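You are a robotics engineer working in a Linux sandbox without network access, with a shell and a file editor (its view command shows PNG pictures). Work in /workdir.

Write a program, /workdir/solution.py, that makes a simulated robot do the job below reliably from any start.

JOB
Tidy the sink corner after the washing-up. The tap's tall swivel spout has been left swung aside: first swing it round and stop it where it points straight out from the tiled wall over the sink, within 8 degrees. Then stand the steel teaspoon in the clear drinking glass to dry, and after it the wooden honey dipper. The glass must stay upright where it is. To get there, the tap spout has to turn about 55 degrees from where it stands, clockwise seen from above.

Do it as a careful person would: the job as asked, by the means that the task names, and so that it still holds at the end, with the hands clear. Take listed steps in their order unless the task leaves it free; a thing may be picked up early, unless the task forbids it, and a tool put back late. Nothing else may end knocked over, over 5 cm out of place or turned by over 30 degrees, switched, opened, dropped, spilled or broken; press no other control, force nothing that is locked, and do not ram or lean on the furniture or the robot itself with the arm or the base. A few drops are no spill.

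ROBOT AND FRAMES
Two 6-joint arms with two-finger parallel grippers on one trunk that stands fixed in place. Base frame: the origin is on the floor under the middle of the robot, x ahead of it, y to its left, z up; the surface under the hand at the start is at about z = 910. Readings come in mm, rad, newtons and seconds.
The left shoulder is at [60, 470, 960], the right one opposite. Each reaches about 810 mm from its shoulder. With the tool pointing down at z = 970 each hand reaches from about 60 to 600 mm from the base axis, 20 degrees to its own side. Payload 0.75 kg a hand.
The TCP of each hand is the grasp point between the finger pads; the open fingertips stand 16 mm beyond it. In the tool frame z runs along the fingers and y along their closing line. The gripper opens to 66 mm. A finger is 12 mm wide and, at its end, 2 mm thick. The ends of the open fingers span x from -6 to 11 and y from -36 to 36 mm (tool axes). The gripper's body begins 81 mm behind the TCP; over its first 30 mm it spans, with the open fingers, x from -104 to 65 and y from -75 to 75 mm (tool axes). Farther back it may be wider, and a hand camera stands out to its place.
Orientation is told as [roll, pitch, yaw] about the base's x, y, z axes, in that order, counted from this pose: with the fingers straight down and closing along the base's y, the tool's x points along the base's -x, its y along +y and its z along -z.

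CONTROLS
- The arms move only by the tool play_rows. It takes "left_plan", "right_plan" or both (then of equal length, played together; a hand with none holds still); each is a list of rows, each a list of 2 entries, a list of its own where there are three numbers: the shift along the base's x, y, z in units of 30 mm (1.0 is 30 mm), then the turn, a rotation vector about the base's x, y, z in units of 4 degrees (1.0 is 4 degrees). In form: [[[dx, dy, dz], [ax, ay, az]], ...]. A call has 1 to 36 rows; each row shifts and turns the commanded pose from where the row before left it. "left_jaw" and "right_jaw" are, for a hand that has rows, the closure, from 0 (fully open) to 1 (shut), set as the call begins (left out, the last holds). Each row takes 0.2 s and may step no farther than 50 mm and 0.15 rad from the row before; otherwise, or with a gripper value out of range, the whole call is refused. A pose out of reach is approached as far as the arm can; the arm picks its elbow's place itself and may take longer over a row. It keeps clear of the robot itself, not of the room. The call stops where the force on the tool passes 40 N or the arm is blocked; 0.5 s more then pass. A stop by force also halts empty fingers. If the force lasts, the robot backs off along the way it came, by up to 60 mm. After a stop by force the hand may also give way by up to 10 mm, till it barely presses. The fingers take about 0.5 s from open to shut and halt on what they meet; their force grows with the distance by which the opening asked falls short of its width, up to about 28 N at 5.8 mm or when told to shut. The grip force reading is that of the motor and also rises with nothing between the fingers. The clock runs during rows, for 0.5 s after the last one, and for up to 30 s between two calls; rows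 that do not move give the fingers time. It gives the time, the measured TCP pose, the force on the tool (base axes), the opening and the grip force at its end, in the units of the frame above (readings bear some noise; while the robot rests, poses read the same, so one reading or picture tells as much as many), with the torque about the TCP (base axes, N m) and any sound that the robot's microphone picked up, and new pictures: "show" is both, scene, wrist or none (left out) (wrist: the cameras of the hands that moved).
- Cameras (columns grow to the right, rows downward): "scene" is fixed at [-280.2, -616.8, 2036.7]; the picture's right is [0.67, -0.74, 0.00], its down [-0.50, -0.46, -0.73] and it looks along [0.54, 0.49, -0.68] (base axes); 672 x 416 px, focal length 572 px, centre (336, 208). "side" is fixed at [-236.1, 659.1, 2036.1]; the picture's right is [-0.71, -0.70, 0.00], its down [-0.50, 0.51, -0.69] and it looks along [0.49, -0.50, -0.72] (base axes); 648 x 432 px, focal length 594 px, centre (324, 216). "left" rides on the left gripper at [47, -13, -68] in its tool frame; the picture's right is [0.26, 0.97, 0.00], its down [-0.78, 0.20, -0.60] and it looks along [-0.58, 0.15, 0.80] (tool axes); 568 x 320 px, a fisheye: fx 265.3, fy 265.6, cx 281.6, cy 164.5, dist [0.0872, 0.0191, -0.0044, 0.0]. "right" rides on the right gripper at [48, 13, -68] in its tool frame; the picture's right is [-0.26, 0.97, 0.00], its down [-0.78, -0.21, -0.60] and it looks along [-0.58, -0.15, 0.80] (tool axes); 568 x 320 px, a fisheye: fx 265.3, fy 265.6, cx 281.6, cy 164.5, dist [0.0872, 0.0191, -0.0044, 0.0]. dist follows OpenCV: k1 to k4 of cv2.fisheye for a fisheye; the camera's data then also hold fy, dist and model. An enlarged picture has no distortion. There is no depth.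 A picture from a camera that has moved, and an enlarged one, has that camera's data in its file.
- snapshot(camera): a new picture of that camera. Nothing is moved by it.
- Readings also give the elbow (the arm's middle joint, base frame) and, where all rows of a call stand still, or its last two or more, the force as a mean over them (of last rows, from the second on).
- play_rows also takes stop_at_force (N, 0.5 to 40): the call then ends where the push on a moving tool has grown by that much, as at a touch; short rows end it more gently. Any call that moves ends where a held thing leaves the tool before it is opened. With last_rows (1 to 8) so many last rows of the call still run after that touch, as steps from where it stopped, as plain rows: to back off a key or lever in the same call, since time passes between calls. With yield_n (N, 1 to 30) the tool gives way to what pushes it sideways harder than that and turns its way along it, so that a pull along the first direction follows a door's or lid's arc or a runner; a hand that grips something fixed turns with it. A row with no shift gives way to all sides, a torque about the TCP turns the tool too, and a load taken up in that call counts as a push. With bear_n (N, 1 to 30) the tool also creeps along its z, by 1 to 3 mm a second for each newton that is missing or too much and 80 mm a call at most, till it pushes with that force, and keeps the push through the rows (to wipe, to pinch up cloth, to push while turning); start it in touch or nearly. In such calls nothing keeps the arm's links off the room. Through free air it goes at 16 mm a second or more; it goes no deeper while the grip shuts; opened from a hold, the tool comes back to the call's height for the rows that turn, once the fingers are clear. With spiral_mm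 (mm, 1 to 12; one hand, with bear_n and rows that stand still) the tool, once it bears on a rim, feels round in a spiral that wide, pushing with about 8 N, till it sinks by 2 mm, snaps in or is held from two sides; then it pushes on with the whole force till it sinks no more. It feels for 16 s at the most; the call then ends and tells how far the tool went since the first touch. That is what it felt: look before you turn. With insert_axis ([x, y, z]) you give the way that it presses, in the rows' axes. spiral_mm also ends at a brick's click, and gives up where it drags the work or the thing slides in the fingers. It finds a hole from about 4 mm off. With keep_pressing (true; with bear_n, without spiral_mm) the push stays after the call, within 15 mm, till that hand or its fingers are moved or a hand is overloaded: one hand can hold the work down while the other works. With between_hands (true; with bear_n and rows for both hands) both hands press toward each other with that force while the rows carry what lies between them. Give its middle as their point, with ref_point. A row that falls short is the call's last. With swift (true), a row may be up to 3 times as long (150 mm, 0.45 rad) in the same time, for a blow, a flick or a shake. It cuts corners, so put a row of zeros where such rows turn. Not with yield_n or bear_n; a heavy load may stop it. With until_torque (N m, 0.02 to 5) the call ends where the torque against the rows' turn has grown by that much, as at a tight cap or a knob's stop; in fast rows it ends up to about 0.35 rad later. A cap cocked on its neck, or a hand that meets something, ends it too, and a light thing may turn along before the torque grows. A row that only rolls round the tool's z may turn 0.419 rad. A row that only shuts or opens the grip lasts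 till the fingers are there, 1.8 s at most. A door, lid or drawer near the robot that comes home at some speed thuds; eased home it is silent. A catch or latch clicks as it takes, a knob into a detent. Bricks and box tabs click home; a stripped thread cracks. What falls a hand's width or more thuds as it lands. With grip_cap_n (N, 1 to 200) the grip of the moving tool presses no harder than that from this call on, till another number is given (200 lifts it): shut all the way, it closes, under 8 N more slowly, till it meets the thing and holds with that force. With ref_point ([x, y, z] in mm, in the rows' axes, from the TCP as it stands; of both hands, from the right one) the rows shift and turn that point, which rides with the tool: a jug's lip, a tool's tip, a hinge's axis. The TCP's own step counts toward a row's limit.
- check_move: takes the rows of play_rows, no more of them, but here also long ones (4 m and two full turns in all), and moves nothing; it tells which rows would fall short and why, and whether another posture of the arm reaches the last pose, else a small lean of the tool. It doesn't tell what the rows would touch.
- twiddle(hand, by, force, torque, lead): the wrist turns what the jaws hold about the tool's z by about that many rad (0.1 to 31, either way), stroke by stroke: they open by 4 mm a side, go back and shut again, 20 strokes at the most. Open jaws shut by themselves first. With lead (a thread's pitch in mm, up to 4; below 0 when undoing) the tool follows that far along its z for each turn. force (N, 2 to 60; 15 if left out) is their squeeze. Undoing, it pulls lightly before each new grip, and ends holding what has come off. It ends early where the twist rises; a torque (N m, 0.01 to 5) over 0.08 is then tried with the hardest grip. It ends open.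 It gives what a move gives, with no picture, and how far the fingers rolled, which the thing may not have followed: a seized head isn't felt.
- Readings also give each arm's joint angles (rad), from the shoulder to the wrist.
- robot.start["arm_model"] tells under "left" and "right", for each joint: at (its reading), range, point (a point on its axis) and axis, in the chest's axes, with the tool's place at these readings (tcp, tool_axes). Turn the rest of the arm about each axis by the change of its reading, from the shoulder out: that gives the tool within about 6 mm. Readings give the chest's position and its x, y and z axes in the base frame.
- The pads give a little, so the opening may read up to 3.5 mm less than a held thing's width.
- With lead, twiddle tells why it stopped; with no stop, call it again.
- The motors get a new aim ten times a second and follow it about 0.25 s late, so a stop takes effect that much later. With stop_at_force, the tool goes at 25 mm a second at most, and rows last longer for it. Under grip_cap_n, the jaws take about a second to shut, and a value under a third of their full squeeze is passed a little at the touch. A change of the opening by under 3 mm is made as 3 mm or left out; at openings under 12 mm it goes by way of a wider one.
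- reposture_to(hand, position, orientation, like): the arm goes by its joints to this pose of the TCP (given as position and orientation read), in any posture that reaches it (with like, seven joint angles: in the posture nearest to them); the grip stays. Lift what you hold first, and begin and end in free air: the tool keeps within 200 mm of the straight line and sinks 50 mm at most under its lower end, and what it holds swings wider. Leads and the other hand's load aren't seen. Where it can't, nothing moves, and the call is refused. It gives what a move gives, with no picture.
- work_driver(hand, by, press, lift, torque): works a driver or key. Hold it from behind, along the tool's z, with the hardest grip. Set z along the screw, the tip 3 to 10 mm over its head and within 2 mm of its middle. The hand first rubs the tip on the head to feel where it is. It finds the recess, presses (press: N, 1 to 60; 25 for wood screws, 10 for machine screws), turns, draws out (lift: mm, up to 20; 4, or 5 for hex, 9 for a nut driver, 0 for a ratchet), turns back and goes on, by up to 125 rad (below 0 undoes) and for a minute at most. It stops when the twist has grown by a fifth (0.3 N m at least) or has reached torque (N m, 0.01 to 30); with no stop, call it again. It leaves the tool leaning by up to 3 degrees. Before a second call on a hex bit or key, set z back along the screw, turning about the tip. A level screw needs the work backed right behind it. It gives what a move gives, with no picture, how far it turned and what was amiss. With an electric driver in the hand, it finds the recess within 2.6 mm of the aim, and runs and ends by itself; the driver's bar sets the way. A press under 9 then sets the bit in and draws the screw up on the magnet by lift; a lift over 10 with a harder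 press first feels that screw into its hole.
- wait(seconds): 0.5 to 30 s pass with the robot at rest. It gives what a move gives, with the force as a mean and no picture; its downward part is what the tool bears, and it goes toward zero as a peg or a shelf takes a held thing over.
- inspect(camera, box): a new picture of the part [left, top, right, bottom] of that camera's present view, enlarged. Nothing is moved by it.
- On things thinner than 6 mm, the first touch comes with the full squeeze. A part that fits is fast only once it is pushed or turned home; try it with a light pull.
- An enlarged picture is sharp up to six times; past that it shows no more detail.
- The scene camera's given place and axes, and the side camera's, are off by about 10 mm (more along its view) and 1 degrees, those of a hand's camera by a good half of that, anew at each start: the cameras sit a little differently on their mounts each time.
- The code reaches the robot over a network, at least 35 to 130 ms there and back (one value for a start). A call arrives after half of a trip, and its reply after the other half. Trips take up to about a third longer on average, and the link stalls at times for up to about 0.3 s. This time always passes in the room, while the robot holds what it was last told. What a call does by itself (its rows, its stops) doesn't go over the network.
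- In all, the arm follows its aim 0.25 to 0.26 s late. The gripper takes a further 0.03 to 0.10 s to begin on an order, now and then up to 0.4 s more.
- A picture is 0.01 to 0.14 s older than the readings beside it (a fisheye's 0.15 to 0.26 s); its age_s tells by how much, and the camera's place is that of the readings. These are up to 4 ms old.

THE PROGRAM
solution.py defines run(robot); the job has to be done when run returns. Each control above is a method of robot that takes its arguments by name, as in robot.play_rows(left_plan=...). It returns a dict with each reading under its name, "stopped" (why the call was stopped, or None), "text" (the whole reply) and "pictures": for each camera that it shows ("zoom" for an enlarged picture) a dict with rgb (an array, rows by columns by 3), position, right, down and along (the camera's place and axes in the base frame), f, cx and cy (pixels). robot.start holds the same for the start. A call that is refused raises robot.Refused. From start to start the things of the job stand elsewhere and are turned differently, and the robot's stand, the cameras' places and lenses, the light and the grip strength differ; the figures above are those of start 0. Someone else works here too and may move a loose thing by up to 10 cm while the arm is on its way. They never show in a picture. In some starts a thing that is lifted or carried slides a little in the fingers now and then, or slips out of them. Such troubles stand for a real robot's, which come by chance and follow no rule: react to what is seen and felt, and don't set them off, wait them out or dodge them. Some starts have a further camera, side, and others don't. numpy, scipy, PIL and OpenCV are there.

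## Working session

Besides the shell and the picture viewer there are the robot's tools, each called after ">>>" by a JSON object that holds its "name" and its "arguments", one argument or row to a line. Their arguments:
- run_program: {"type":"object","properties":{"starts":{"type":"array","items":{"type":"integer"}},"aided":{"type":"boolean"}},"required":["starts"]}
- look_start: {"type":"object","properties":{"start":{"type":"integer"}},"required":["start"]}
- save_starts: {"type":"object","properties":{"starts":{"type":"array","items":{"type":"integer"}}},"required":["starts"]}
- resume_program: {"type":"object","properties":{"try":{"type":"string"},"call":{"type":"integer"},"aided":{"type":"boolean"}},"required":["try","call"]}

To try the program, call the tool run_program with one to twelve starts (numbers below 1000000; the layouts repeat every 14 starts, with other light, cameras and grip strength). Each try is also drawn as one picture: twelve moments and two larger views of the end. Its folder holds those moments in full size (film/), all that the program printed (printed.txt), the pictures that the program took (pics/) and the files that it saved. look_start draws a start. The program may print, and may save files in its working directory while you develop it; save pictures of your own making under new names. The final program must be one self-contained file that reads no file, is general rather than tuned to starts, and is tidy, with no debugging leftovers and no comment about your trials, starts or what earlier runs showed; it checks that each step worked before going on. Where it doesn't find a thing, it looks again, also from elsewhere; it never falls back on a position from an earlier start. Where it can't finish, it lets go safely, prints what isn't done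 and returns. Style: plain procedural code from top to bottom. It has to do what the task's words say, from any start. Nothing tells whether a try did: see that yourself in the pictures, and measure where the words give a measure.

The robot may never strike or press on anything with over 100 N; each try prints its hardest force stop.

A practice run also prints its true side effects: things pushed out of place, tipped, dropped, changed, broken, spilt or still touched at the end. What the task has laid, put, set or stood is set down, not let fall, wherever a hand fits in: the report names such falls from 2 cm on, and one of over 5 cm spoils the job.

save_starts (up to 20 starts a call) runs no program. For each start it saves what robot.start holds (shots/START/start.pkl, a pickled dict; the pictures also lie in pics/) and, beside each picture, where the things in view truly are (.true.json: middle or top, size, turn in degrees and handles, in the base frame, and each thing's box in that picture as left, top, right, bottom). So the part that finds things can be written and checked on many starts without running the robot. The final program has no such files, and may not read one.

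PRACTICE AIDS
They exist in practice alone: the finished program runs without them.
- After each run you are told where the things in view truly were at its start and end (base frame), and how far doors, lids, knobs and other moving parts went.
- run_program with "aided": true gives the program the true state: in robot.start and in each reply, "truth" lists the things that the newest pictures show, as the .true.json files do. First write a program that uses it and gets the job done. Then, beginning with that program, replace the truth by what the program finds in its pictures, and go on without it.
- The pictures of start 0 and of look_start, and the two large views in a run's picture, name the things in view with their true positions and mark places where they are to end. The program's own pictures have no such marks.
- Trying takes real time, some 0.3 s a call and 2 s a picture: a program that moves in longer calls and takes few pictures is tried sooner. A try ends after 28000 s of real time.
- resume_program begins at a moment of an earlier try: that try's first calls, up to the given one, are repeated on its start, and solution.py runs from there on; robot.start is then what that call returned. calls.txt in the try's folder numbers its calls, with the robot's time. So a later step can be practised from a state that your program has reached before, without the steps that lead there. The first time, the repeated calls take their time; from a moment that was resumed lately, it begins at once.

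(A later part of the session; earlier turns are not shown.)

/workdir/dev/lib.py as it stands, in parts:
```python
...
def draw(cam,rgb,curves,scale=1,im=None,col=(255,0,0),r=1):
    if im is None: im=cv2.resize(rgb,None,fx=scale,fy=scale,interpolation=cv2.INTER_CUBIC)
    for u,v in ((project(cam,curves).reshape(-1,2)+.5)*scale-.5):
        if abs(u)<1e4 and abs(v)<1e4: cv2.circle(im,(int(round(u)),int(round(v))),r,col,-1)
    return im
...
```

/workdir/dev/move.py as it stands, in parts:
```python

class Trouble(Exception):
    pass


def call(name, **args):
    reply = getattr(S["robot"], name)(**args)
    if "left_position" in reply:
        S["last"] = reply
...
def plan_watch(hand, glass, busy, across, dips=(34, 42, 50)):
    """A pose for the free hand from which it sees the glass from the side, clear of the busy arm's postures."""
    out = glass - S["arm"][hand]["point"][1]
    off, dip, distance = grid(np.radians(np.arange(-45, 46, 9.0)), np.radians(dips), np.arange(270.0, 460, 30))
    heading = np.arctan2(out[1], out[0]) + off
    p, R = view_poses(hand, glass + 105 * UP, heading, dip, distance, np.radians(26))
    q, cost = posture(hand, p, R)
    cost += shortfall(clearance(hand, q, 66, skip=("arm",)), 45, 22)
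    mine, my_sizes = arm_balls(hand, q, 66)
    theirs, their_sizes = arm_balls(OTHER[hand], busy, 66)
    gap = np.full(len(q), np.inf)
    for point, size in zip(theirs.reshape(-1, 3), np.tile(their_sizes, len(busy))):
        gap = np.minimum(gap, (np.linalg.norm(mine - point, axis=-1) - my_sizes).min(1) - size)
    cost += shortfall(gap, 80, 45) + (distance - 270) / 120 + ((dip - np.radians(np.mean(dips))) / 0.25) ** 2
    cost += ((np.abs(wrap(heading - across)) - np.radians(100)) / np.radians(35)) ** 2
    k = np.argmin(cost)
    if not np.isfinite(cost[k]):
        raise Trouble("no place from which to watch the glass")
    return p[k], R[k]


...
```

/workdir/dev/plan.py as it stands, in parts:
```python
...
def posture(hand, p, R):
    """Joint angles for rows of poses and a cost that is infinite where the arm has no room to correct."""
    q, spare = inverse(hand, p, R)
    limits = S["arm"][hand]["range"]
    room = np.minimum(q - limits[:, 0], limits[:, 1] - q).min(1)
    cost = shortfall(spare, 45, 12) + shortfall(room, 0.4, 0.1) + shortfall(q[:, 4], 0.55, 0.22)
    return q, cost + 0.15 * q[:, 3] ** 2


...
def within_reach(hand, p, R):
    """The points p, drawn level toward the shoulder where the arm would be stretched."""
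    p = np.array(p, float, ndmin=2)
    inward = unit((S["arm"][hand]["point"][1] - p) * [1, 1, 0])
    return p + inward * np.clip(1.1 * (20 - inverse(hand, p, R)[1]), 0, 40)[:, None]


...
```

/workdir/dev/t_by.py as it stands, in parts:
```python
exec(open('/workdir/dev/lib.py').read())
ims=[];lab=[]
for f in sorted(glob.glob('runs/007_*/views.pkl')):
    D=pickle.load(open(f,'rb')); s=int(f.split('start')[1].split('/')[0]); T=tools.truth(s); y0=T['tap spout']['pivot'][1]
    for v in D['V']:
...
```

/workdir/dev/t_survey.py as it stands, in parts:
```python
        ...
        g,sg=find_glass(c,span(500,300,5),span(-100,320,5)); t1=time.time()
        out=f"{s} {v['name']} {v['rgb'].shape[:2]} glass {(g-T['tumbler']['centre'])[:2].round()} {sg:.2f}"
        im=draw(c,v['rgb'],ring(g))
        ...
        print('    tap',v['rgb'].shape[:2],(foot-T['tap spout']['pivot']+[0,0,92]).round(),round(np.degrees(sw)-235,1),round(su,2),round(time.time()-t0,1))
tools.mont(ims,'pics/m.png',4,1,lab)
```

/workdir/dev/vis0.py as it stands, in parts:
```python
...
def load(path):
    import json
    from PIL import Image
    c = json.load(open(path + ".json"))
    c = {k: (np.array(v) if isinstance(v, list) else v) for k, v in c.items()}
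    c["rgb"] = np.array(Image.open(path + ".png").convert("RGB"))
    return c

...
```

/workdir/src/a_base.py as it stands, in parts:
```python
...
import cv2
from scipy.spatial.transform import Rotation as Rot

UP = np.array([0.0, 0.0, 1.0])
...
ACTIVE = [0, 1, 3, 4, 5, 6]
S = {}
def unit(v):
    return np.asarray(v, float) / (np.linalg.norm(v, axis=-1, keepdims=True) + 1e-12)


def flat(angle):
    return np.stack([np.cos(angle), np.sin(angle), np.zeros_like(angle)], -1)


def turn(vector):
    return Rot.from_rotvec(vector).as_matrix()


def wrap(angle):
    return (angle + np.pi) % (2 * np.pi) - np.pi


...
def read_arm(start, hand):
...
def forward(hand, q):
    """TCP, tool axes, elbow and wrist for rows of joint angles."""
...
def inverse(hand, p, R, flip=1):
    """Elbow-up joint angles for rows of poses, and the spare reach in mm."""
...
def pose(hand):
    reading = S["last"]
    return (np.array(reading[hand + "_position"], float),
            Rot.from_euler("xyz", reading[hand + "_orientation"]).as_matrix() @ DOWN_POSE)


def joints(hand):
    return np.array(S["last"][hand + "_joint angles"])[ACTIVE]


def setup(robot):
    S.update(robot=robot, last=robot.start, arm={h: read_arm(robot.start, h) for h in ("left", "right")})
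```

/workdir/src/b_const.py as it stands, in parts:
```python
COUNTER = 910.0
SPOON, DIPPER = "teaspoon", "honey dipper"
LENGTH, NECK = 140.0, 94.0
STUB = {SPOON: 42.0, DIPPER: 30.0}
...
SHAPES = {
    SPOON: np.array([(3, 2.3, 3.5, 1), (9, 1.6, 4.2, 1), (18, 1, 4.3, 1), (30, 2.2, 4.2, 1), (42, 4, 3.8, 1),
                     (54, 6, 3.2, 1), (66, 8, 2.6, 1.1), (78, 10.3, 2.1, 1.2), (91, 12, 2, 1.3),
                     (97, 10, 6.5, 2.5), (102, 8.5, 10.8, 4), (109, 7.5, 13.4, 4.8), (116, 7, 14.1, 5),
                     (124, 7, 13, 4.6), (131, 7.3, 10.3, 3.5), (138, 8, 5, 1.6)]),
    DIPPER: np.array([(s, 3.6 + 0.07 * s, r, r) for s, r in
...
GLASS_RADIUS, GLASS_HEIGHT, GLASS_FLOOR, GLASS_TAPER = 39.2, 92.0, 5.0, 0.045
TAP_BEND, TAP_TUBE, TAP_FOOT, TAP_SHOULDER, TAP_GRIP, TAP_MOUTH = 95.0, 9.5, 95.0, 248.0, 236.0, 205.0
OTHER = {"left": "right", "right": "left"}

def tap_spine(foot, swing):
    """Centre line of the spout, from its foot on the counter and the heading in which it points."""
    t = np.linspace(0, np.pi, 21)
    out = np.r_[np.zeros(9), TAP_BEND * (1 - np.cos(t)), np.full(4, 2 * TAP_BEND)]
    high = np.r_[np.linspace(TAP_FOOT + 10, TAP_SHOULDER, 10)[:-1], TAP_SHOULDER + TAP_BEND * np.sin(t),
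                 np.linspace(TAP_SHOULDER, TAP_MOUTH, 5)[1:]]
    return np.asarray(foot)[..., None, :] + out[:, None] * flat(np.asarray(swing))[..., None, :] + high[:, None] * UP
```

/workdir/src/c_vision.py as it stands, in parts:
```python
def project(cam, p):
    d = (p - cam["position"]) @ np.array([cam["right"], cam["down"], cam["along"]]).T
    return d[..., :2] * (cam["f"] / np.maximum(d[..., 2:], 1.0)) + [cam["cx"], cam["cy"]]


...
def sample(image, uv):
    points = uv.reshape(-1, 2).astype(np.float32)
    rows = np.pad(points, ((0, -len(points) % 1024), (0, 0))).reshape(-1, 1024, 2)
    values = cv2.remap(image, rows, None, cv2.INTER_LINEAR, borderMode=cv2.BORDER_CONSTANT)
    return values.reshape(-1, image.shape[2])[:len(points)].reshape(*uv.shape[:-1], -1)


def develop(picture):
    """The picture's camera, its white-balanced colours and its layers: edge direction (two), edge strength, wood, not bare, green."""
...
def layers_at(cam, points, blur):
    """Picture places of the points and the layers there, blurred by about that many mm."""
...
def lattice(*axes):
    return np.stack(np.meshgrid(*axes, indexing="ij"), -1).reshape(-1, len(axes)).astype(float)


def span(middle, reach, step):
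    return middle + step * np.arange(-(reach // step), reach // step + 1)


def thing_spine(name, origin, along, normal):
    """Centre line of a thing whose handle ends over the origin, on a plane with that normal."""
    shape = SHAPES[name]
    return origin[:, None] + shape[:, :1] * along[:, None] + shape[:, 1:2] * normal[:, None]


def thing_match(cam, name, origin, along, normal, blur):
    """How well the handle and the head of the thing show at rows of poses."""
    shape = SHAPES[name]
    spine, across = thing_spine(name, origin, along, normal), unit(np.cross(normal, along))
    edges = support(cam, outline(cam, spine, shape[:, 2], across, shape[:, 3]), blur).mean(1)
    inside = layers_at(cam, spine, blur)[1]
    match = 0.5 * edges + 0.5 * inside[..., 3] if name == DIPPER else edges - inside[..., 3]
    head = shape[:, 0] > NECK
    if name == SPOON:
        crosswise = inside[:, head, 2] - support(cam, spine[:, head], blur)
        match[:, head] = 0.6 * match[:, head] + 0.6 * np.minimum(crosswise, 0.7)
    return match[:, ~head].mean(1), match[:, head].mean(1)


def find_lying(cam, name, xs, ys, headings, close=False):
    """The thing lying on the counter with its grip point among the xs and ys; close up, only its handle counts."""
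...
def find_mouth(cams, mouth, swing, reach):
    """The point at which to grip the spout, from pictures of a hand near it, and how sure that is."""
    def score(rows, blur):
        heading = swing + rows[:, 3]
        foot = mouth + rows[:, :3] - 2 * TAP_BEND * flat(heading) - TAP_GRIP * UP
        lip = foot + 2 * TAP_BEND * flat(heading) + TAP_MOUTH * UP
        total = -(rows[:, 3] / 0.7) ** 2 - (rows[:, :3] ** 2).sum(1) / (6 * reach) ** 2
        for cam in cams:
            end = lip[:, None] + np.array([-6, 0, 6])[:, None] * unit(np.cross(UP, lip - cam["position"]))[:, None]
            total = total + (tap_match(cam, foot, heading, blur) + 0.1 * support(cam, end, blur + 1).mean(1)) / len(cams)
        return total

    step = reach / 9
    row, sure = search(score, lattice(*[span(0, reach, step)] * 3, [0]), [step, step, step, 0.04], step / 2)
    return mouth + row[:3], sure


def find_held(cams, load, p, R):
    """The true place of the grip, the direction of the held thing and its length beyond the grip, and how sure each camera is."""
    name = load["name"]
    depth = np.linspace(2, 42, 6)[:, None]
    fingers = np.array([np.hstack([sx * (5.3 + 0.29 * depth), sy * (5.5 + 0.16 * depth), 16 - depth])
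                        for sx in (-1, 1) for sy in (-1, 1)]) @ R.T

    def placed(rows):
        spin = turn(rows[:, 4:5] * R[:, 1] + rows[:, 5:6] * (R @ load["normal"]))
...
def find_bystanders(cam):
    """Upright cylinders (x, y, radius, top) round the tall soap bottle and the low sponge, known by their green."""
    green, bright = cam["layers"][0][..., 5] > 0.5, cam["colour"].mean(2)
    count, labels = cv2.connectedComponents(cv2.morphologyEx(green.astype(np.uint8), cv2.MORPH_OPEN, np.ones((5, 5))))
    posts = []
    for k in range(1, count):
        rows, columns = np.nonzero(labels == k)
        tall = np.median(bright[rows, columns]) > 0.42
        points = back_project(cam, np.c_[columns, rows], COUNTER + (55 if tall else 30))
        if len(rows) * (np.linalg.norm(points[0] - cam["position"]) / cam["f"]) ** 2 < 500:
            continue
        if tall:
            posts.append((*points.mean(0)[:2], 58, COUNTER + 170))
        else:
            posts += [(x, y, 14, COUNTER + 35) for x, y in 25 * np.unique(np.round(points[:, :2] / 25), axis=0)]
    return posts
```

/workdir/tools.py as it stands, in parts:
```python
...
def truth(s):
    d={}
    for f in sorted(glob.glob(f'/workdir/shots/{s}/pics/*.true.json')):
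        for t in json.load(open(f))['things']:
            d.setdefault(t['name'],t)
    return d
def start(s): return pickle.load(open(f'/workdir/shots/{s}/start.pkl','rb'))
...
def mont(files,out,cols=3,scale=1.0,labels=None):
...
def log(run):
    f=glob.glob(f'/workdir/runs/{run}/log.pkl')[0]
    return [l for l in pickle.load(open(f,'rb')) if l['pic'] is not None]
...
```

```bash
cd /workdir && python - <<'EOF'
p='/workdir/src/c_vision.py'; s=open(p).read()
s=s.replace('''    green, bright = cam["layers"][0][..., 5] > 0.5, cam["colour"].mean(2)
    count, labels = cv2.connectedComponents(cv2.morphologyEx(green.astype(np.uint8), cv2.MORPH_OPEN, np.ones((5, 5))))
''','''    green = (cam["layers"][0][..., 5] > 0.5).astype(np.uint8)
    count, labels = cv2.connectedComponents(cv2.morphologyEx(green, cv2.MORPH_OPEN, np.ones((5, 5))))
''').replace('''        tall = np.median(bright[rows, columns]) > 0.42
''','''        colour = np.median(cam["colour"][rows, columns], 0) + 0.03
        tall = colour.mean() > 1.6 * np.log(colour[1] / colour[0])
''').replace('''[(x, y, 14, COUNTER + 35) for x, y in 25 * np.unique(np.round(points[:, :2] / 25), axis=0)]''','''[(x, y, 18, COUNTER + 35) for x, y in 35 * np.unique(np.round(points[:, :2] / 35), axis=0)]''')
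s+='''

def find_bare(cam, thing):
    """A test of points for whether they lie well inside the stretch of bare counter on which the thing lies."""
    xs, ys = span(thing["point"][0], 400, 4), span(thing["point"][1], 400, 4)
    places = lattice(xs, ys, [COUNTER])
    uv, layers = layers_at(cam, places, 3)
    bright = sample(cam["colour"], uv).mean(1)
    spine = lying_spine(thing)
    gap = np.linalg.norm(places[:, None, :2] - spine[:, :2], axis=-1).min(1)
    bare = (layers[:, 4] < 0.3) & (bright > 0.7 * np.median(bright[(gap > 25) & (gap < 45)]))
    labels = cv2.connectedComponents(bare.reshape(len(xs), -1).astype(np.uint8), connectivity=4)[1].ravel()
    around = np.bincount(labels[bare & (gap < 45)], minlength=1).argmax()
    free = ((labels == around) & bare) | (gap < 28)
    depth = 4 * cv2.distanceTransform(free.reshape(len(xs), -1).astype(np.uint8), cv2.DIST_L2, 3)
    return lambda points: sample(depth.T[..., None].copy(), (points[..., :2] - [xs[0], ys[0]]) / 4)[..., 0]
'''
s=s.replace('''def thing_match(''','''def lying_spine(thing):
    along = flat(np.array([thing["heading"]]))
    return thing_spine(thing["name"], thing["point"] - STUB[thing["name"]] * along, along, UP[None])[0]


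def thing_match(''')
open(p,'w').write(s)
EOF
cat > dev/t_bare.py <<'EOF'
exec(open('/workdir/dev/lib.py').read())
ims=[];lab=[]
for f in sorted(glob.glob('runs/007_*/views.pkl')):
    D=pickle.load(open(f,'rb')); s=int(f.split('start')[1].split('/')[0]); T=tools.truth(s); y0=T['tap spout']['pivot'][1]
    for v in D['V']:
        c=develop(v)
        th=find_lying(c,DIPPER,span(480,280,5),span(-100,300,5),span(0,np.pi,0.1))
        b=find_bare(c,th); P=lattice(span(500,400,10),span(-100,400,10),[910]); d=b(P)
        im=draw(c,v['rgb'],P[d>22],r=3)
        ims.append(cv2.resize(im,None,fx=330/max(im.shape),fy=330/max(im.shape),interpolation=cv2.INTER_AREA));lab.append(f"{s} {v['name']}")
tools.mont(ims,'pics/m.png',4,1,lab)
EOF
python dev/t_bare.py
```

```text
(no output)
```

View /workdir/pics/m.png

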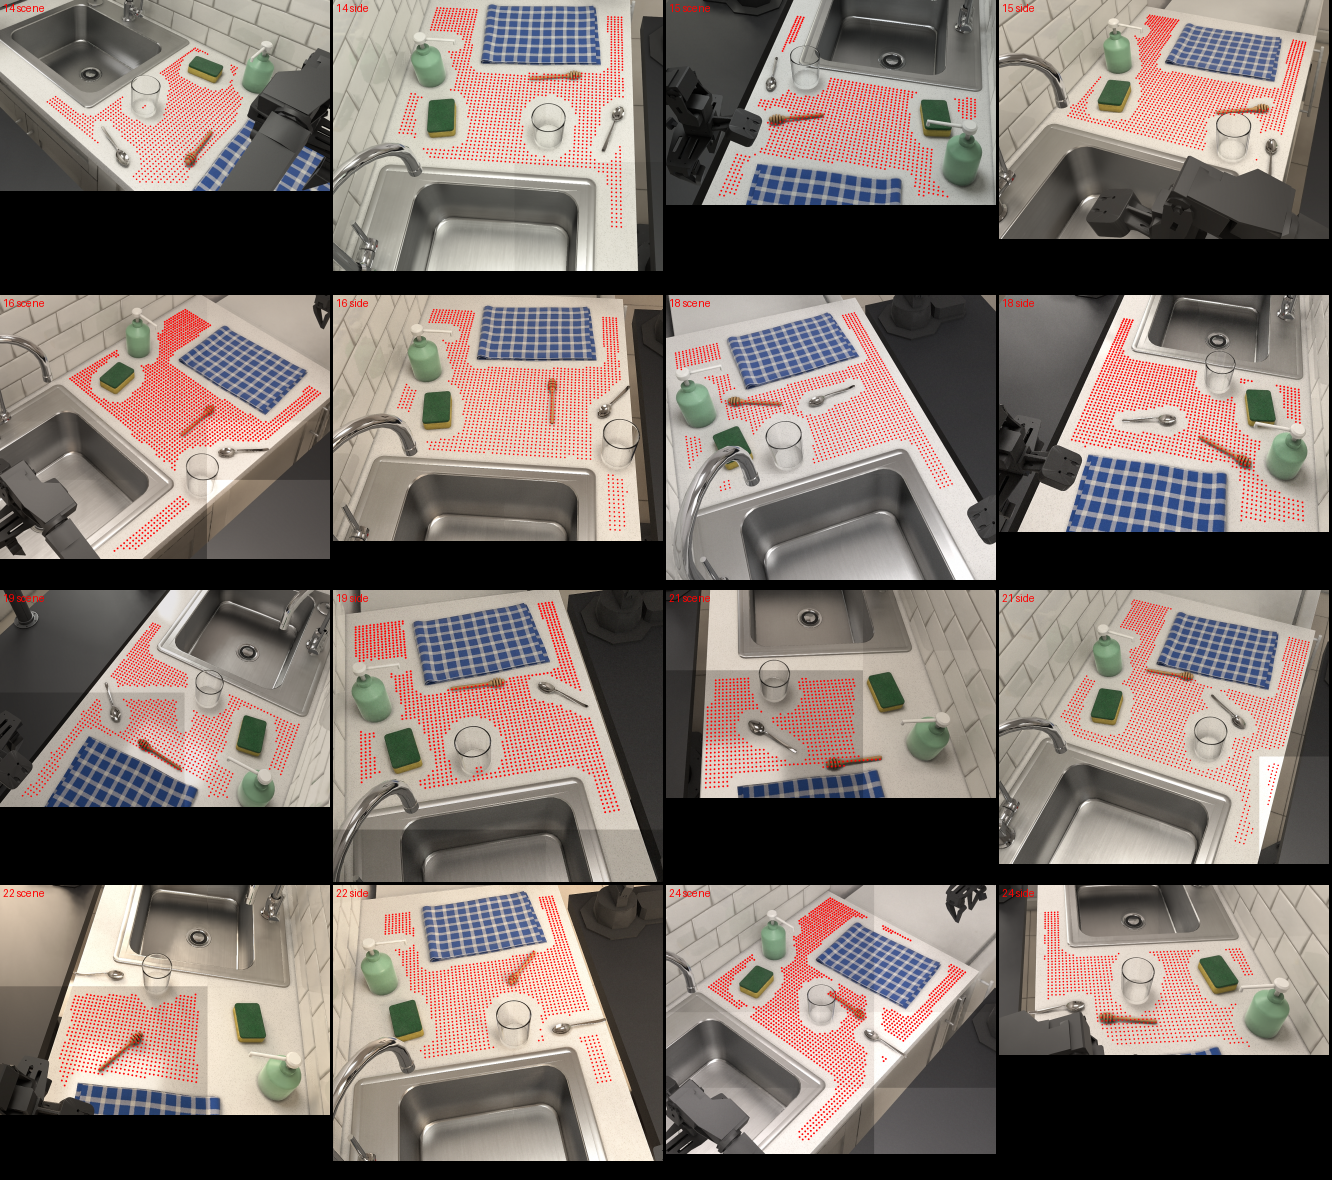

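```bash
cd /workdir && cat > src/e_plan.py <<'EOF'


def height(name, s):
    return np.interp(s, *SHAPES[name][:, :2].T)


def make_load(name, stub, tilt, side):
    """How a thing sits in the tool's frame when pinched at stub from its end, with the fingers tilted toward its head."""
    c, s = np.cos(tilt), np.sin(tilt)
    normal = np.array([side * s, 0, -c])
    return {"name": name, "stub": stub, "tilt": tilt, "along": np.array([side * c, 0, s]), "normal": normal,
            "grip": [0, 0, FINGER_END] + (height(name, stub) - FINGER_HALF * abs(s)) * normal}


def load_points(load, s):
    """Points of the held thing's centre line, at the distances s from the end of its handle."""
    s = np.array(s, float)[..., None]
    rise = height(load["name"], s) - height(load["name"], load["stub"])
    return load["grip"] + (s - load["stub"]) * load["along"] + rise * load["normal"]


def arm_balls(hand, q, width, load=None):
    """Spheres that cover the arm, the hand and its load; the first eight are the fingers."""
    p, R, elbow, wrist = forward(hand, q)
    y = width / 2
    balls = [(0, s * (y + dy), z, r) for s in (-1, 1) for dy, z, r in ((1, 10, 7), (3, -8, 12), (6, -28, 19), (9, -50, 27))]
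    balls += [(0, s * dy, z, r) for s in (-1, 1) for dy, z, r in ((y + 12, -76, 22), (55, -96, 27), (28, -102, 30))]
    balls += [(0, 0, z, 36) for z in (-115, -145, -175, -200)]
    balls += [(52, 13 if hand == "right" else -13, -76, 17), (-82, 0, -110, 33), (-45, 0, -130, 20)]
    if load is not None:
        balls += [(*load_points(load, s), r) for s, r in ((5, 5), (65, 6), (90, 7), (110, 14), (128, 14))]
    balls = np.array(balls, float)
    shoulder = S["arm"][hand]["point"][1]
    links = [wrist + t * (elbow - wrist) for t in np.linspace(0.15, 1, 6)] + [elbow + t * (shoulder - elbow) for t in (0.25, 0.5)]
    centres = np.concatenate([p[:, None] + balls[:, :3] @ R.transpose(0, 2, 1), np.stack(links, 1)], 1)
    return centres, np.r_[balls[:, 3], np.full(len(links), 38.0)]


def clearance(hand, q, width, load=None, near=(), skip=()):
    """Least gap in mm between the arm and the room, for rows of joint angles; the fingers may come near some things."""
    centres, radii = arm_balls(hand, q, width, load)
    gaps = {"counter": centres[..., 2] - COUNTER, "wall": S["wall"] - centres @ flat(S["facing"])}
    for name, posts in S["posts"].items():
        gaps[name] = np.full(centres.shape[:2], np.inf)
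        for x, y, radius, top in posts:
            side, above = np.hypot(centres[..., 0] - x, centres[..., 1] - y) - radius, centres[..., 2] - top
            gap = np.hypot(np.maximum(side, 0), np.maximum(above, 0)) + np.minimum(np.maximum(side, above), 0)
            gaps[name] = np.minimum(gaps[name], gap)
    if "arm" not in skip:
        others, sizes = arm_balls(OTHER[hand], joints(OTHER[hand]), 66)
        gaps["arm"] = ball_gaps(centres, others[0], sizes + 10)
    if S["tap"] is not None:
        spout = tap_spine(*S["tap"])[::2]
        gaps["tap"] = ball_gaps(centres, spout, np.full(len(spout), TAP_TUBE + 15))
    fingers = 30 * (np.arange(len(radii)) < 8)
    return np.min([(gap - radii + fingers * (name in near)).min(1) for name, gap in gaps.items() if name not in skip], 0)


def ball_gaps(points, centres, radii):
    return (cdist(points.reshape(-1, 3), centres.reshape(-1, 3)) - radii).min(1).reshape(points.shape[:-1])


def shortfall(value, good, least):
    return np.where(value < least, np.inf, 2 * np.clip((good - value) / (good - least), 0, 1) ** 2)


def posture(hand, p, R):
    """Joint angles for rows of poses and a cost that is infinite where the arm has no room to correct."""
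    q, spare = inverse(hand, p, R)
    limits = S["arm"][hand]["range"]
    room = np.minimum(q - limits[:, 0], limits[:, 1] - q).min(1)
    cost = shortfall(spare, 60, 22) + shortfall(room, 0.4, 0.1) + shortfall(q[:, 4], 0.55, 0.22)
    return q, cost + 0.15 * q[:, 3] ** 2


def add_clearance(cost, hand, q, width, good, least, **args):
    fine = np.isfinite(cost)
    if fine.any():
        cost[fine] += 1.5 * shortfall(clearance(hand, q[fine], width, **args), good, least)
    return cost


def within_reach(hand, p, R):
    """The points p, drawn level toward the shoulder where the arm would be stretched."""
    p = np.array(p, float, ndmin=2)
    inward = unit((S["arm"][hand]["point"][1] - p) * [1, 1, 0])
    return p + inward * np.clip(1.1 * (32 - inverse(hand, p, R)[1]), 0, 45)[:, None]


def frame(a, b):
    b = unit(b - a * (a * b).sum(-1, keepdims=True))
    return np.stack([a, b, np.cross(a, b)], -1)


def lying_poses(load, points, headings, roll=0.0):
    """TCP and tool axes that go with the load when it lies on the counter at rows of points and headings."""
    along = flat(headings)
    R = frame(along, np.cos(roll) * UP + np.sin(roll) * np.cross(UP, along)) @ frame(load["along"], load["normal"]).T
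    grip = points + (load["stub"] - STUB[load["name"]]) * along + height(load["name"], load["stub"]) * UP
    return grip - R @ load["grip"], R


def lying_costs(hand, load, points, headings, roll=0.0):
    p, R = lying_poses(load, points, headings, roll)
    q, cost = posture(hand, p, R)
    above, cost_above = posture(hand, within_reach(hand, p + LIFT * UP, R), R)
    cost += np.where(np.isfinite(cost_above) & (np.abs(above - q).max(1) < 1), 0, np.inf)
    return q, add_clearance(cost, hand, q, PICK_WIDTH, 28, 9, near=("counter",), skip=(load["name"], "arm"))


def plan_stand(hand, load):
    """The cheapest pose in which the hand has the load's tip on the floor of the glass."""
    name, glass = load["name"], S["glass"]
    out = glass - S["arm"][hand]["point"][1]
    off, lean = np.radians(lattice(span(0, 80, 8), span(6, 16, 4))).T
    ahead = flat(np.arctan2(out[1], out[0]) + off)
    rising = np.cos(lean)[:, None] * UP + np.sin(lean)[:, None] * ahead
    tip = load_points(load, LENGTH)
    R = frame(-rising, ahead) @ frame(unit(tip - load["grip"]), UP).T

    marks = np.array([(LENGTH - 22, SHAPES[name][:, 2].max()), (75, 4), (50, 4)])
    spots = lattice(span(0, 18, 3), span(0, 18, 3), [0])
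    plan_view = (spots[:, None, None] + (load_points(load, marks[:, 0]) - tip) @ R.transpose(0, 2, 1)) * [1, 1, 0]
    room = GLASS_RADIUS - 8 - np.linalg.norm(plan_view, axis=-1)
    if S["stood"] is not None:
        room = np.minimum(room, 3 + ball_gaps(plan_view, (S["stood"] - glass) * [1, 1, 0], SHAPES[SPOON][:, 2]))
    room = (room - marks[:, 1]).min(2)
    spot = spots[room.argmax(0)]
    low = glass + spot + (GLASS_FLOOR + 3) * UP - R @ tip

    edges = (low - glass)[:, None] + finger_edges(np.linspace(0, 75, 11)).reshape(-1, 3) @ R.transpose(0, 2, 1)
    over_glass = np.hypot(edges[..., 0], edges[..., 1]) < GLASS_RADIUS + 8
    short = np.maximum(GLASS_HEIGHT + 7 - np.where(over_glass, edges[..., 2], np.inf).min(1), 0)
    low += short[:, None] * UP

    q, cost = posture(hand, low, R)
    q_over, cost_over = posture(hand, low + (GLASS_HEIGHT + 35) * UP, R)
    cost = np.maximum(cost, cost_over) + np.where(np.abs(q_over - q).max(1) < 1.2, 0, np.inf)
    cost += ((lean - LEAN[name]) / 0.3) ** 2 + 0.3 * off ** 2 + shortfall(-short, 0, -12) + shortfall(room.max(0), 6, -8)
    cost = add_clearance(cost, hand, q, PICK_WIDTH, 24, 8, near=("glass", "stood"), skip=("arm", name))
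    k = np.argmin(cost)
    return {"cost": cost[k], "R": R[k], "tip": low[k] + R[k] @ tip - glass, "q": q[k], "q_over": q_over[k]}


def standing_grips(name):
    """Every hand and load from which the thing can be stood in the glass, with the plan for that."""
    loads = [make_load(name, STUB[name], tilt, side) for tilt in np.radians(span(15, 25, 5)) for side in (-1, 1)]
    grips = [(hand, load, plan_stand(hand, load)) for hand in OTHER for load in loads]
    return [grip for grip in grips if np.isfinite(grip[2]["cost"])]


def direct_costs(grips, points, headings):
    """For each grip and each lying pose, the cost of taking the thing there and standing it in the glass."""
    costs = [np.full(len(points), np.inf)]
    for hand, load, stand in grips:
        q, cost = lying_costs(hand, load, points, headings)
        costs.insert(-1, cost + stand["cost"] + ((load["tilt"] - 0.2) / 0.45) ** 2 + 0.1 * np.abs(stand["q_over"] - q).sum(1))
    return np.array(costs)


def plan_pick(thing):
    """Hand and load with which to take the thing; where no grip leads to the glass, also a handier place to lay it first."""
    name, here = thing["name"], (thing["point"][None], np.array([thing["heading"]]))
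    grips = standing_grips(name)
    costs = direct_costs(grips, *here)[:, 0]
    best = {"cost": costs.min(), "roll": 0.0, "lay": None}
    if np.isfinite(best["cost"]):
        best["hand"], best["load"] = grips[costs.argmin()][:2]
    if best["cost"] < HANDY:
        return best

    places = lattice(span(thing["point"][0], 240, 30), span(thing["point"][1], 240, 30), [COUNTER], span(0, 3, np.pi / 8))
    points, headings = places[:, :3], places[:, 3]
    line = points[:, None] + (np.linspace(0, LENGTH, 6) - STUB[name])[:, None] * flat(headings)[:, None]
    room = np.minimum(find_bare(thing["cam"], thing)(line), np.linalg.norm(line - S["glass"], axis=-1) - GLASS_RADIUS - 10).min(1)
    points, headings, room = points[room > 22], headings[room > 22], room[room > 22]
    if len(points):
        onward = (direct_costs(grips, points, headings).min(0) + shortfall(room, 50, 22) + HANDY / 2
                  + np.linalg.norm(points - thing["point"], axis=1) / 200 + 0.3 * np.abs(wrap(headings - thing["heading"])))
        few = np.argsort(onward)[:150]
        for hand in OTHER:
            for stub, tilt, side, roll in lattice([STUB[name], 72], span(0, 0.7, 0.175), [-1, 1], span(0, 0.4, 0.2)):
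                load = make_load(name, stub, tilt, side)
                q, cost = lying_costs(hand, load, *here, roll)
                cost = cost[0] + (tilt / 0.6) ** 2 + (roll / 0.22) ** 2 + 0.5 * (stub != 72)
                if cost + onward.min() < best["cost"]:
                    q_lay, total = lying_costs(hand, load, points[few], headings[few])
                    total += cost + onward[few] + 0.1 * np.abs(q_lay - q).sum(1)
                    if total.min() < best["cost"]:
                        k = few[total.argmin()]
                        best = {"cost": total.min(), "hand": hand, "load": load, "roll": roll, "lay": (points[k], headings[k])}
    if not np.isfinite(best["cost"]):
        raise Trouble("no hand can take the " + name)
    return best


def view_poses(hand, target, dips, distances):
    """Poses from which the hand camera sees the target between the open fingers, with their sights, joints and costs."""
    out = target - S["arm"][hand]["point"][1]
    off, dip, roll, distance = lattice(span(0, 1.0, 0.167), np.radians(dips), span(0, 2, 1), distances).T
    heading = np.arctan2(out[1], out[0]) + off
    sight = np.cos(dip)[:, None] * flat(heading) - np.sin(dip)[:, None] * UP
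    R = turn(roll[:, None] * sight) @ frame(sight, -flat(heading)) @ frame(BETWEEN_FINGERS, np.array([1.0, 0, 0])).T
    p = target - distance[:, None] * sight - R @ HAND_CAMERA
    q, cost = posture(hand, p, R)
    cost += (distance - distances[0]) / 120 + ((dip - dip.mean()) / 0.25) ** 2 + 0.15 * roll ** 2
    return p, R, sight, q, add_clearance(cost, hand, q, 66, 55, 28)


def plan_watch(hand, stand, sights):
    """A pose from which the free hand sees the glass past the busy arm, from a side that is not among the sights."""
    rim = S["glass"] + GLASS_HEIGHT * UP
    p, R, sight, q, cost = view_poses(hand, rim + 35 * UP, (26, 36, 46), np.arange(270.0, 460, 45))
    theirs, their_sizes = arm_balls(OTHER[hand], np.array([joints(OTHER[hand]), stand["q"]]), 40)
    mine, my_sizes = arm_balls(hand, q, 66)
    cost += shortfall((ball_gaps(mine, theirs, np.tile(their_sizes, 2)) - my_sizes).min(1), 85, 45)
    line = rim + 35 * UP - np.linspace(20, 270, 9)[:, None] * sight[:, None]
    cost += 3 * np.clip(1 - ball_gaps(line, theirs[:, 8:], np.tile(their_sizes[8:], 2)).min(1) / 45, 0, 2)
    cost += 2 * np.abs(sight @ stand["R"][:, 2] + 0.3)
    for other in sights:
        cost += 4 * np.clip((sight @ other - 0.6) / 0.3, 0, 2)
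    for camera in S["drift"]:
        line = np.linspace(rim + 35 * UP, S["robot"].start["pictures"][camera]["position"], 30)[3:]
        cost += np.clip(1 - (ball_gaps(mine, line, 0) - my_sizes).min(1) / 60, 0, 1.5)
    k = np.argmin(cost)
    if not np.isfinite(cost[k]):
        raise Trouble("no place from which to watch the glass")
    return p[k], R[k]
EOF
python - <<'EOF'
p='/workdir/src/a_base.py'; s=open(p).read()
s=s.replace("from scipy.spatial.transform","from scipy.spatial.distance import cdist\nfrom scipy.spatial.transform")
s=s.replace('''S = {}

''','''S = {}


class Trouble(Exception):
    pass

''')
s=s.replace('''    S.update(robot=robot, last=robot.start, arm={h: read_arm(robot.start, h) for h in ("left", "right")})
''','''    S.update(robot=robot, last=robot.start, arm={hand: read_arm(robot.start, hand) for hand in OTHER},
             drift={camera: np.zeros(3) for camera in ("scene", "side") if camera in robot.start["pictures"]},
             facing=0.0, wall=np.inf, tap=None, glass=None, stood=None, posts={}, taken={})
    S["home"] = {hand: pose(hand) for hand in OTHER}
''')
open(p,'w').write(s)
p='/workdir/src/b_const.py'; s=open(p).read()
s=s.replace('''OTHER = {''','''FINGER_END, FINGER_HALF, PICK_WIDTH, LIFT, HANDY = 16.0, 5.3, 34.0, 65.0, 7.0
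HAND_CAMERA, BETWEEN_FINGERS = np.array([47.0, 0, -68.0]), np.array([-np.sin(0.47), 0, np.cos(0.47)])
LEAN = {SPOON: 0.26, DIPPER: 0.1}
OTHER = {''')
open(p,'w').write(s)
p='/workdir/src/c_vision.py'; s=open(p).read()
s=s.replace('''def find_held(''','''def finger_edges(depth):
    """The four edges of the shut fingers in the tool's frame, at these distances from their ends."""
    return np.array([np.c_[x * (FINGER_HALF + 0.29 * depth), y * (5.5 + 0.16 * depth), FINGER_END - depth]
                     for x in (-1, 1) for y in (-1, 1)])


def find_held(''')
open(p,'w').write(s)
EOF
cat > dev/t_plan2.py <<'EOF'
exec(open('/workdir/dev/lib.py').read())
class Rb: pass
def world(y0,g):
    rb=Rb(); rb.start=tools.start(0); setup(rb)
    S.update(wall=830.,tap=(np.array([778,y0,910.]),np.pi),glass=g,posts={'glass':[(g[0],g[1],40,1002)],'by':[(768,y0-540,58,1080)]+[(708+a,y0-400+b,18,945) for a in(-18,18) for b in(-35,0,35)]})
    global find_bare
    def find_bare(cam,thing):
        def f(P):
            x,y=P[...,0],P[...,1]
            towel=np.hypot(np.maximum(np.maximum(313-x,x-661),0),np.maximum(y-(y0-600),0))
            sink=np.hypot(np.maximum(315-x,0),np.maximum(y0-275-y,0))
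            return np.min([x-225,670-x,towel,sink],0)
        return f
def thing_at(n,c,h):
    th=dict(name=n,heading=h,point=np.r_[c[:2],910]+(STUB[n]-70)*flat(h),cam=None)
    S['posts'][n]=[(x,y,14,934) for x,y,z in lying_spine(th)[::3]]
    return th
def stand_spoon(ahead):
    a=unit(np.cos(0.63)*UP+np.sin(0.63)*ahead); tip=S['glass']+6*UP-30*ahead
    S['stood']=tip+(140-SHAPES[SPOON][:,:1])*a
    S['posts']['stood']=[(x,y,5,z) for x,y,z in S['stood'] if z>1000]
    del S['posts'][SPOON]
def trial(y0,g,cs,hs,cd,hd,verbose=True):
    world(y0,np.r_[g[:2],910]); ths=[thing_at(SPOON,cs,hs),thing_at(DIPPER,cd,hd)]; out=[]
    for th in ths:
        t0=time.time(); n=th['name']; txt=''; kind=''
        for k in range(3):
            try: pl=plan_pick(th)
            except Trouble as e: txt+=' NONE'; kind+='X'; pl=None; break
            l=pl['load']; txt+=f" [{pl['hand'][0]} c{pl['cost']:.1f} t{np.degrees(l['tilt']):.0f} s{np.sign(l['along'][0]):.0f} st{l['stub']:.0f} r{np.degrees(pl['roll']):.0f}"
            if pl['lay'] is None: kind+='d'; break
            kind+='R' if pl['roll'] else 'r'
            txt+=f" lay {(pl['lay'][0]-th['point'])[:2]} {np.degrees(wrap(pl['lay'][1]-th['heading'])):.0f}]"
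            th=thing_at(n,pl['lay'][0]-(STUB[n]-70)*flat(pl['lay'][1]),pl['lay'][1])
        ahead=flat(0.)
        if pl is not None:
            st=plan_stand(pl['hand'],pl['load']); z=st['R'][:,2]; ahead=unit(z*[1,1,0])
            txt+=f" stand c{st['cost']:.1f} hd{np.degrees(np.arctan2(z[1],z[0])):.0f} pitch{np.degrees(-np.arcsin(z[2])):.0f} tip{st['tip'].round()}]"
            last=dict(S['last']); q=np.zeros(7); q[ACTIVE]=st['q_over']; S['last']=dict(last,**{pl['hand']+'_joint angles':q})
            try: plan_watch(OTHER[pl['hand']],st,[])
            except Trouble: txt+=' NOWATCH'; kind+='W'
            S['last']=last
        if n==SPOON: stand_spoon(ahead)
        if verbose: print('   ',n[:3],txt,round(time.time()-t0,1))
        out.append(kind)
    return out
if __name__=='__main__':
  for s in range(14):
    T=tools.truth(s); print(s)
    trial(T['tap spout']['pivot'][1],T['tumbler']['centre'],T[SPOON]['centre'],np.radians(T[SPOON]['yaw']),T[DIPPER]['centre'],np.radians(T[DIPPER]['yaw']))
EOF
python dev/t_plan2.py
```

```text
0
    tea  [r c1.0 t10 s1 st42 r0 stand c0.5 hd14 pitch22 tip[-9.  0.  9.]] 0.8
    hon  [r c1.1 t15 s1 st30 r0 stand c0.7 hd6 pitch21 tip[ 3. 15.  8.]] 1.4
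1
    tea  [l c0.8 t20 s-1 st42 r0 stand c0.3 hd-80 pitch32 tip[0. 9. 9.]] 0.5
    hon  [r c3.8 t15 s1 st30 r0 stand c0.6 hd27 pitch17 tip[-15. -12.   8.]] 1.4
2
    tea  [r c0.8 t20 s-1 st42 r0 stand c0.3 hd44 pitch32 tip[-6. -6.  9.]] 0.5
    hon  [r c1.7 t-5 s1 st30 r0 stand c1.0 hd124 pitch-3 tip[18. -6. 10.]] 1.5
3
    tea  [r c1.3 t10 s-1 st42 r0 stand c0.8 hd21 pitch18 tip[-3. -3.  8.]] 0.4
    hon  [r c1.2 t10 s1 st30 r0 stand c0.8 hd69 pitch8 tip[15. -9.  8.]] 1.5
4
    tea  [r c2.4 t10 s1 st42 r0 stand c1.8 hd26 pitch10 tip[ 0.  0. 11.]] 0.4
    hon  [r c3.6 t30 s1 st30 r0 stand c2.1 hd26 pitch16 tip[18. -6.  8.]] 1.5
5
    tea  [r c1.1 t10 s1 st42 r0 stand c0.8 hd68 pitch14 tip[ 0. -3.  9.]] 0.6
    hon  [r c2.2 t-5 s1 st30 r0 stand c1.2 hd12 pitch1 tip[-15.  12.  11.]] 1.4
6
    tea  [l c1.7 t15 s1 st42 r0 stand c1.2 hd-59 pitch19 tip[0. 3. 8.]] 0.4
    hon  [r c1.2 t15 s-1 st30 r0 stand c0.7 hd19 pitch13 tip[ -9. -15.   8.]] 1.3
7
    tea  [r c0.7 t20 s1 st42 r0 stand c0.2 hd75 pitch32 tip[ 0. -9.  9.]] 0.5
    hon  [r c6.4 t-20 s1 st72 r0 lay [-150.   60.] 16] [r c1.5 t0 s1 st30 r0 stand c0.9 hd-5 pitch2 tip[-15.  12.   8.]] 2.9
8
    tea  [l c0.6 t15 s-1 st42 r0 stand c0.3 hd-75 pitch27 tip[0. 9. 9.]] 0.5
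    hon  [r c1.1 t20 s-1 st30 r0 stand c0.5 hd72 pitch26 tip[15. -9.  8.]] 1.4
9
    tea  [r c1.4 t0 s-1 st42 r0 stand c0.8 hd14 pitch16 tip[-12.  -3.  12.]] 0.4
    hon  [r c1.1 t20 s-1 st30 r0 stand c0.6 hd70 pitch18 tip[ 6. 15.  8.]] 1.3
10
    tea  [r c0.7 t20 s1 st42 r0 stand c0.2 hd66 pitch32 tip[-6. -6.  9.]] 0.4
    hon  [r c7.5 t-30 s-1 st72 r11 lay [-30. -30.] -16] [r c1.3 t25 s1 st30 r0 stand c0.5 hd18 pitch31 tip[-15.  12.   8.]] 3.1
11
    tea  [r c0.8 t15 s1 st42 r0 stand c0.3 hd84 pitch27 tip[ 0. -9.  9.]] 0.5
    hon  [r c4.5 t-10 s1 st30 r0 stand c1.7 hd4 pitch-4 tip[-18.   9.  15.]] 1.5
12
    tea  [r c0.9 t10 s-1 st42 r0 stand c0.5 hd24 pitch18 tip[-3. -3.  8.]] 0.5
    hon  [r c1.1 t15 s-1 st30 r0 stand c0.7 hd24 pitch17 tip[12. -9.  8.]] 1.5
13
    tea  [l c0.8 t10 s-1 st42 r0 stand c0.5 hd-14 pitch18 tip[-3.  0.  8.]] 0.5
    hon  [r c3.6 t20 s1 st30 r0 stand c2.3 hd29 pitch6 tip[  6. -15.   8.]] 1.6
```

```bash
cd /workdir && sed -i 's/room = np.minimum(room, 3 + ball_gaps/room = np.minimum(room, 6 + ball_gaps/' src/e_plan.py && cat > dev/t_plan3.py <<'EOF'
__name__='x'
exec(open('/workdir/dev/t_plan2.py').read())
import collections
rng=np.random.default_rng(1); C=collections.Counter()
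def seg(c,h): return np.array(c[:2])+np.linspace(-70,70,8)[:,None]*flat(h)[:2]
n=0
while n<110:
    y0=rng.choice([295,345,395]); g=np.array([rng.uniform(270,600),rng.uniform(-95,y0-320)])
    cs=np.array([rng.uniform(260,500),rng.uniform(-200,50)]); cd=np.array([rng.uniform(340,650),rng.uniform(y0-575,-60)]); hs,hd=rng.uniform(-np.pi,np.pi,2)
    a,b=seg(cs,hs),seg(cd,hd)
    if cdist(a,b).min()<40 or cdist(np.r_[a,b],g[None]).min()<65 or a[:,0].min()<205 or b[:,1].min()<y0-590 or cdist(b,[[708,y0-400]]).min()<65 or (a[:,1]>y0-285).any() and a[:,0].max()>315: continue
    n+=1
    out=trial(y0,g,cs,hs,cd,hd,False); C['s'+out[0]]+=1; C['d'+out[1]]+=1
    if any(c in ''.join(out) for c in 'XW') or max(map(len,out))>2: print(out,y0,g.round(),cs.round(),round(np.degrees(hs)),cd.round(),round(np.degrees(hd)),flush=True)
print(C)
EOF
python dev/t_plan3.py
```

```text
['d', 'X'] 345 [516. -14.] [367. -38.] 25 [633. -87.] 147
['d', 'X'] 345 [519. -56.] [ 333. -126.] 143 [ 642. -147.] 106
Counter({'sd': 93, 'dd': 71, 'dRd': 19, 'drd': 18, 'srd': 12, 'sRd': 5, 'dX': 2})
```

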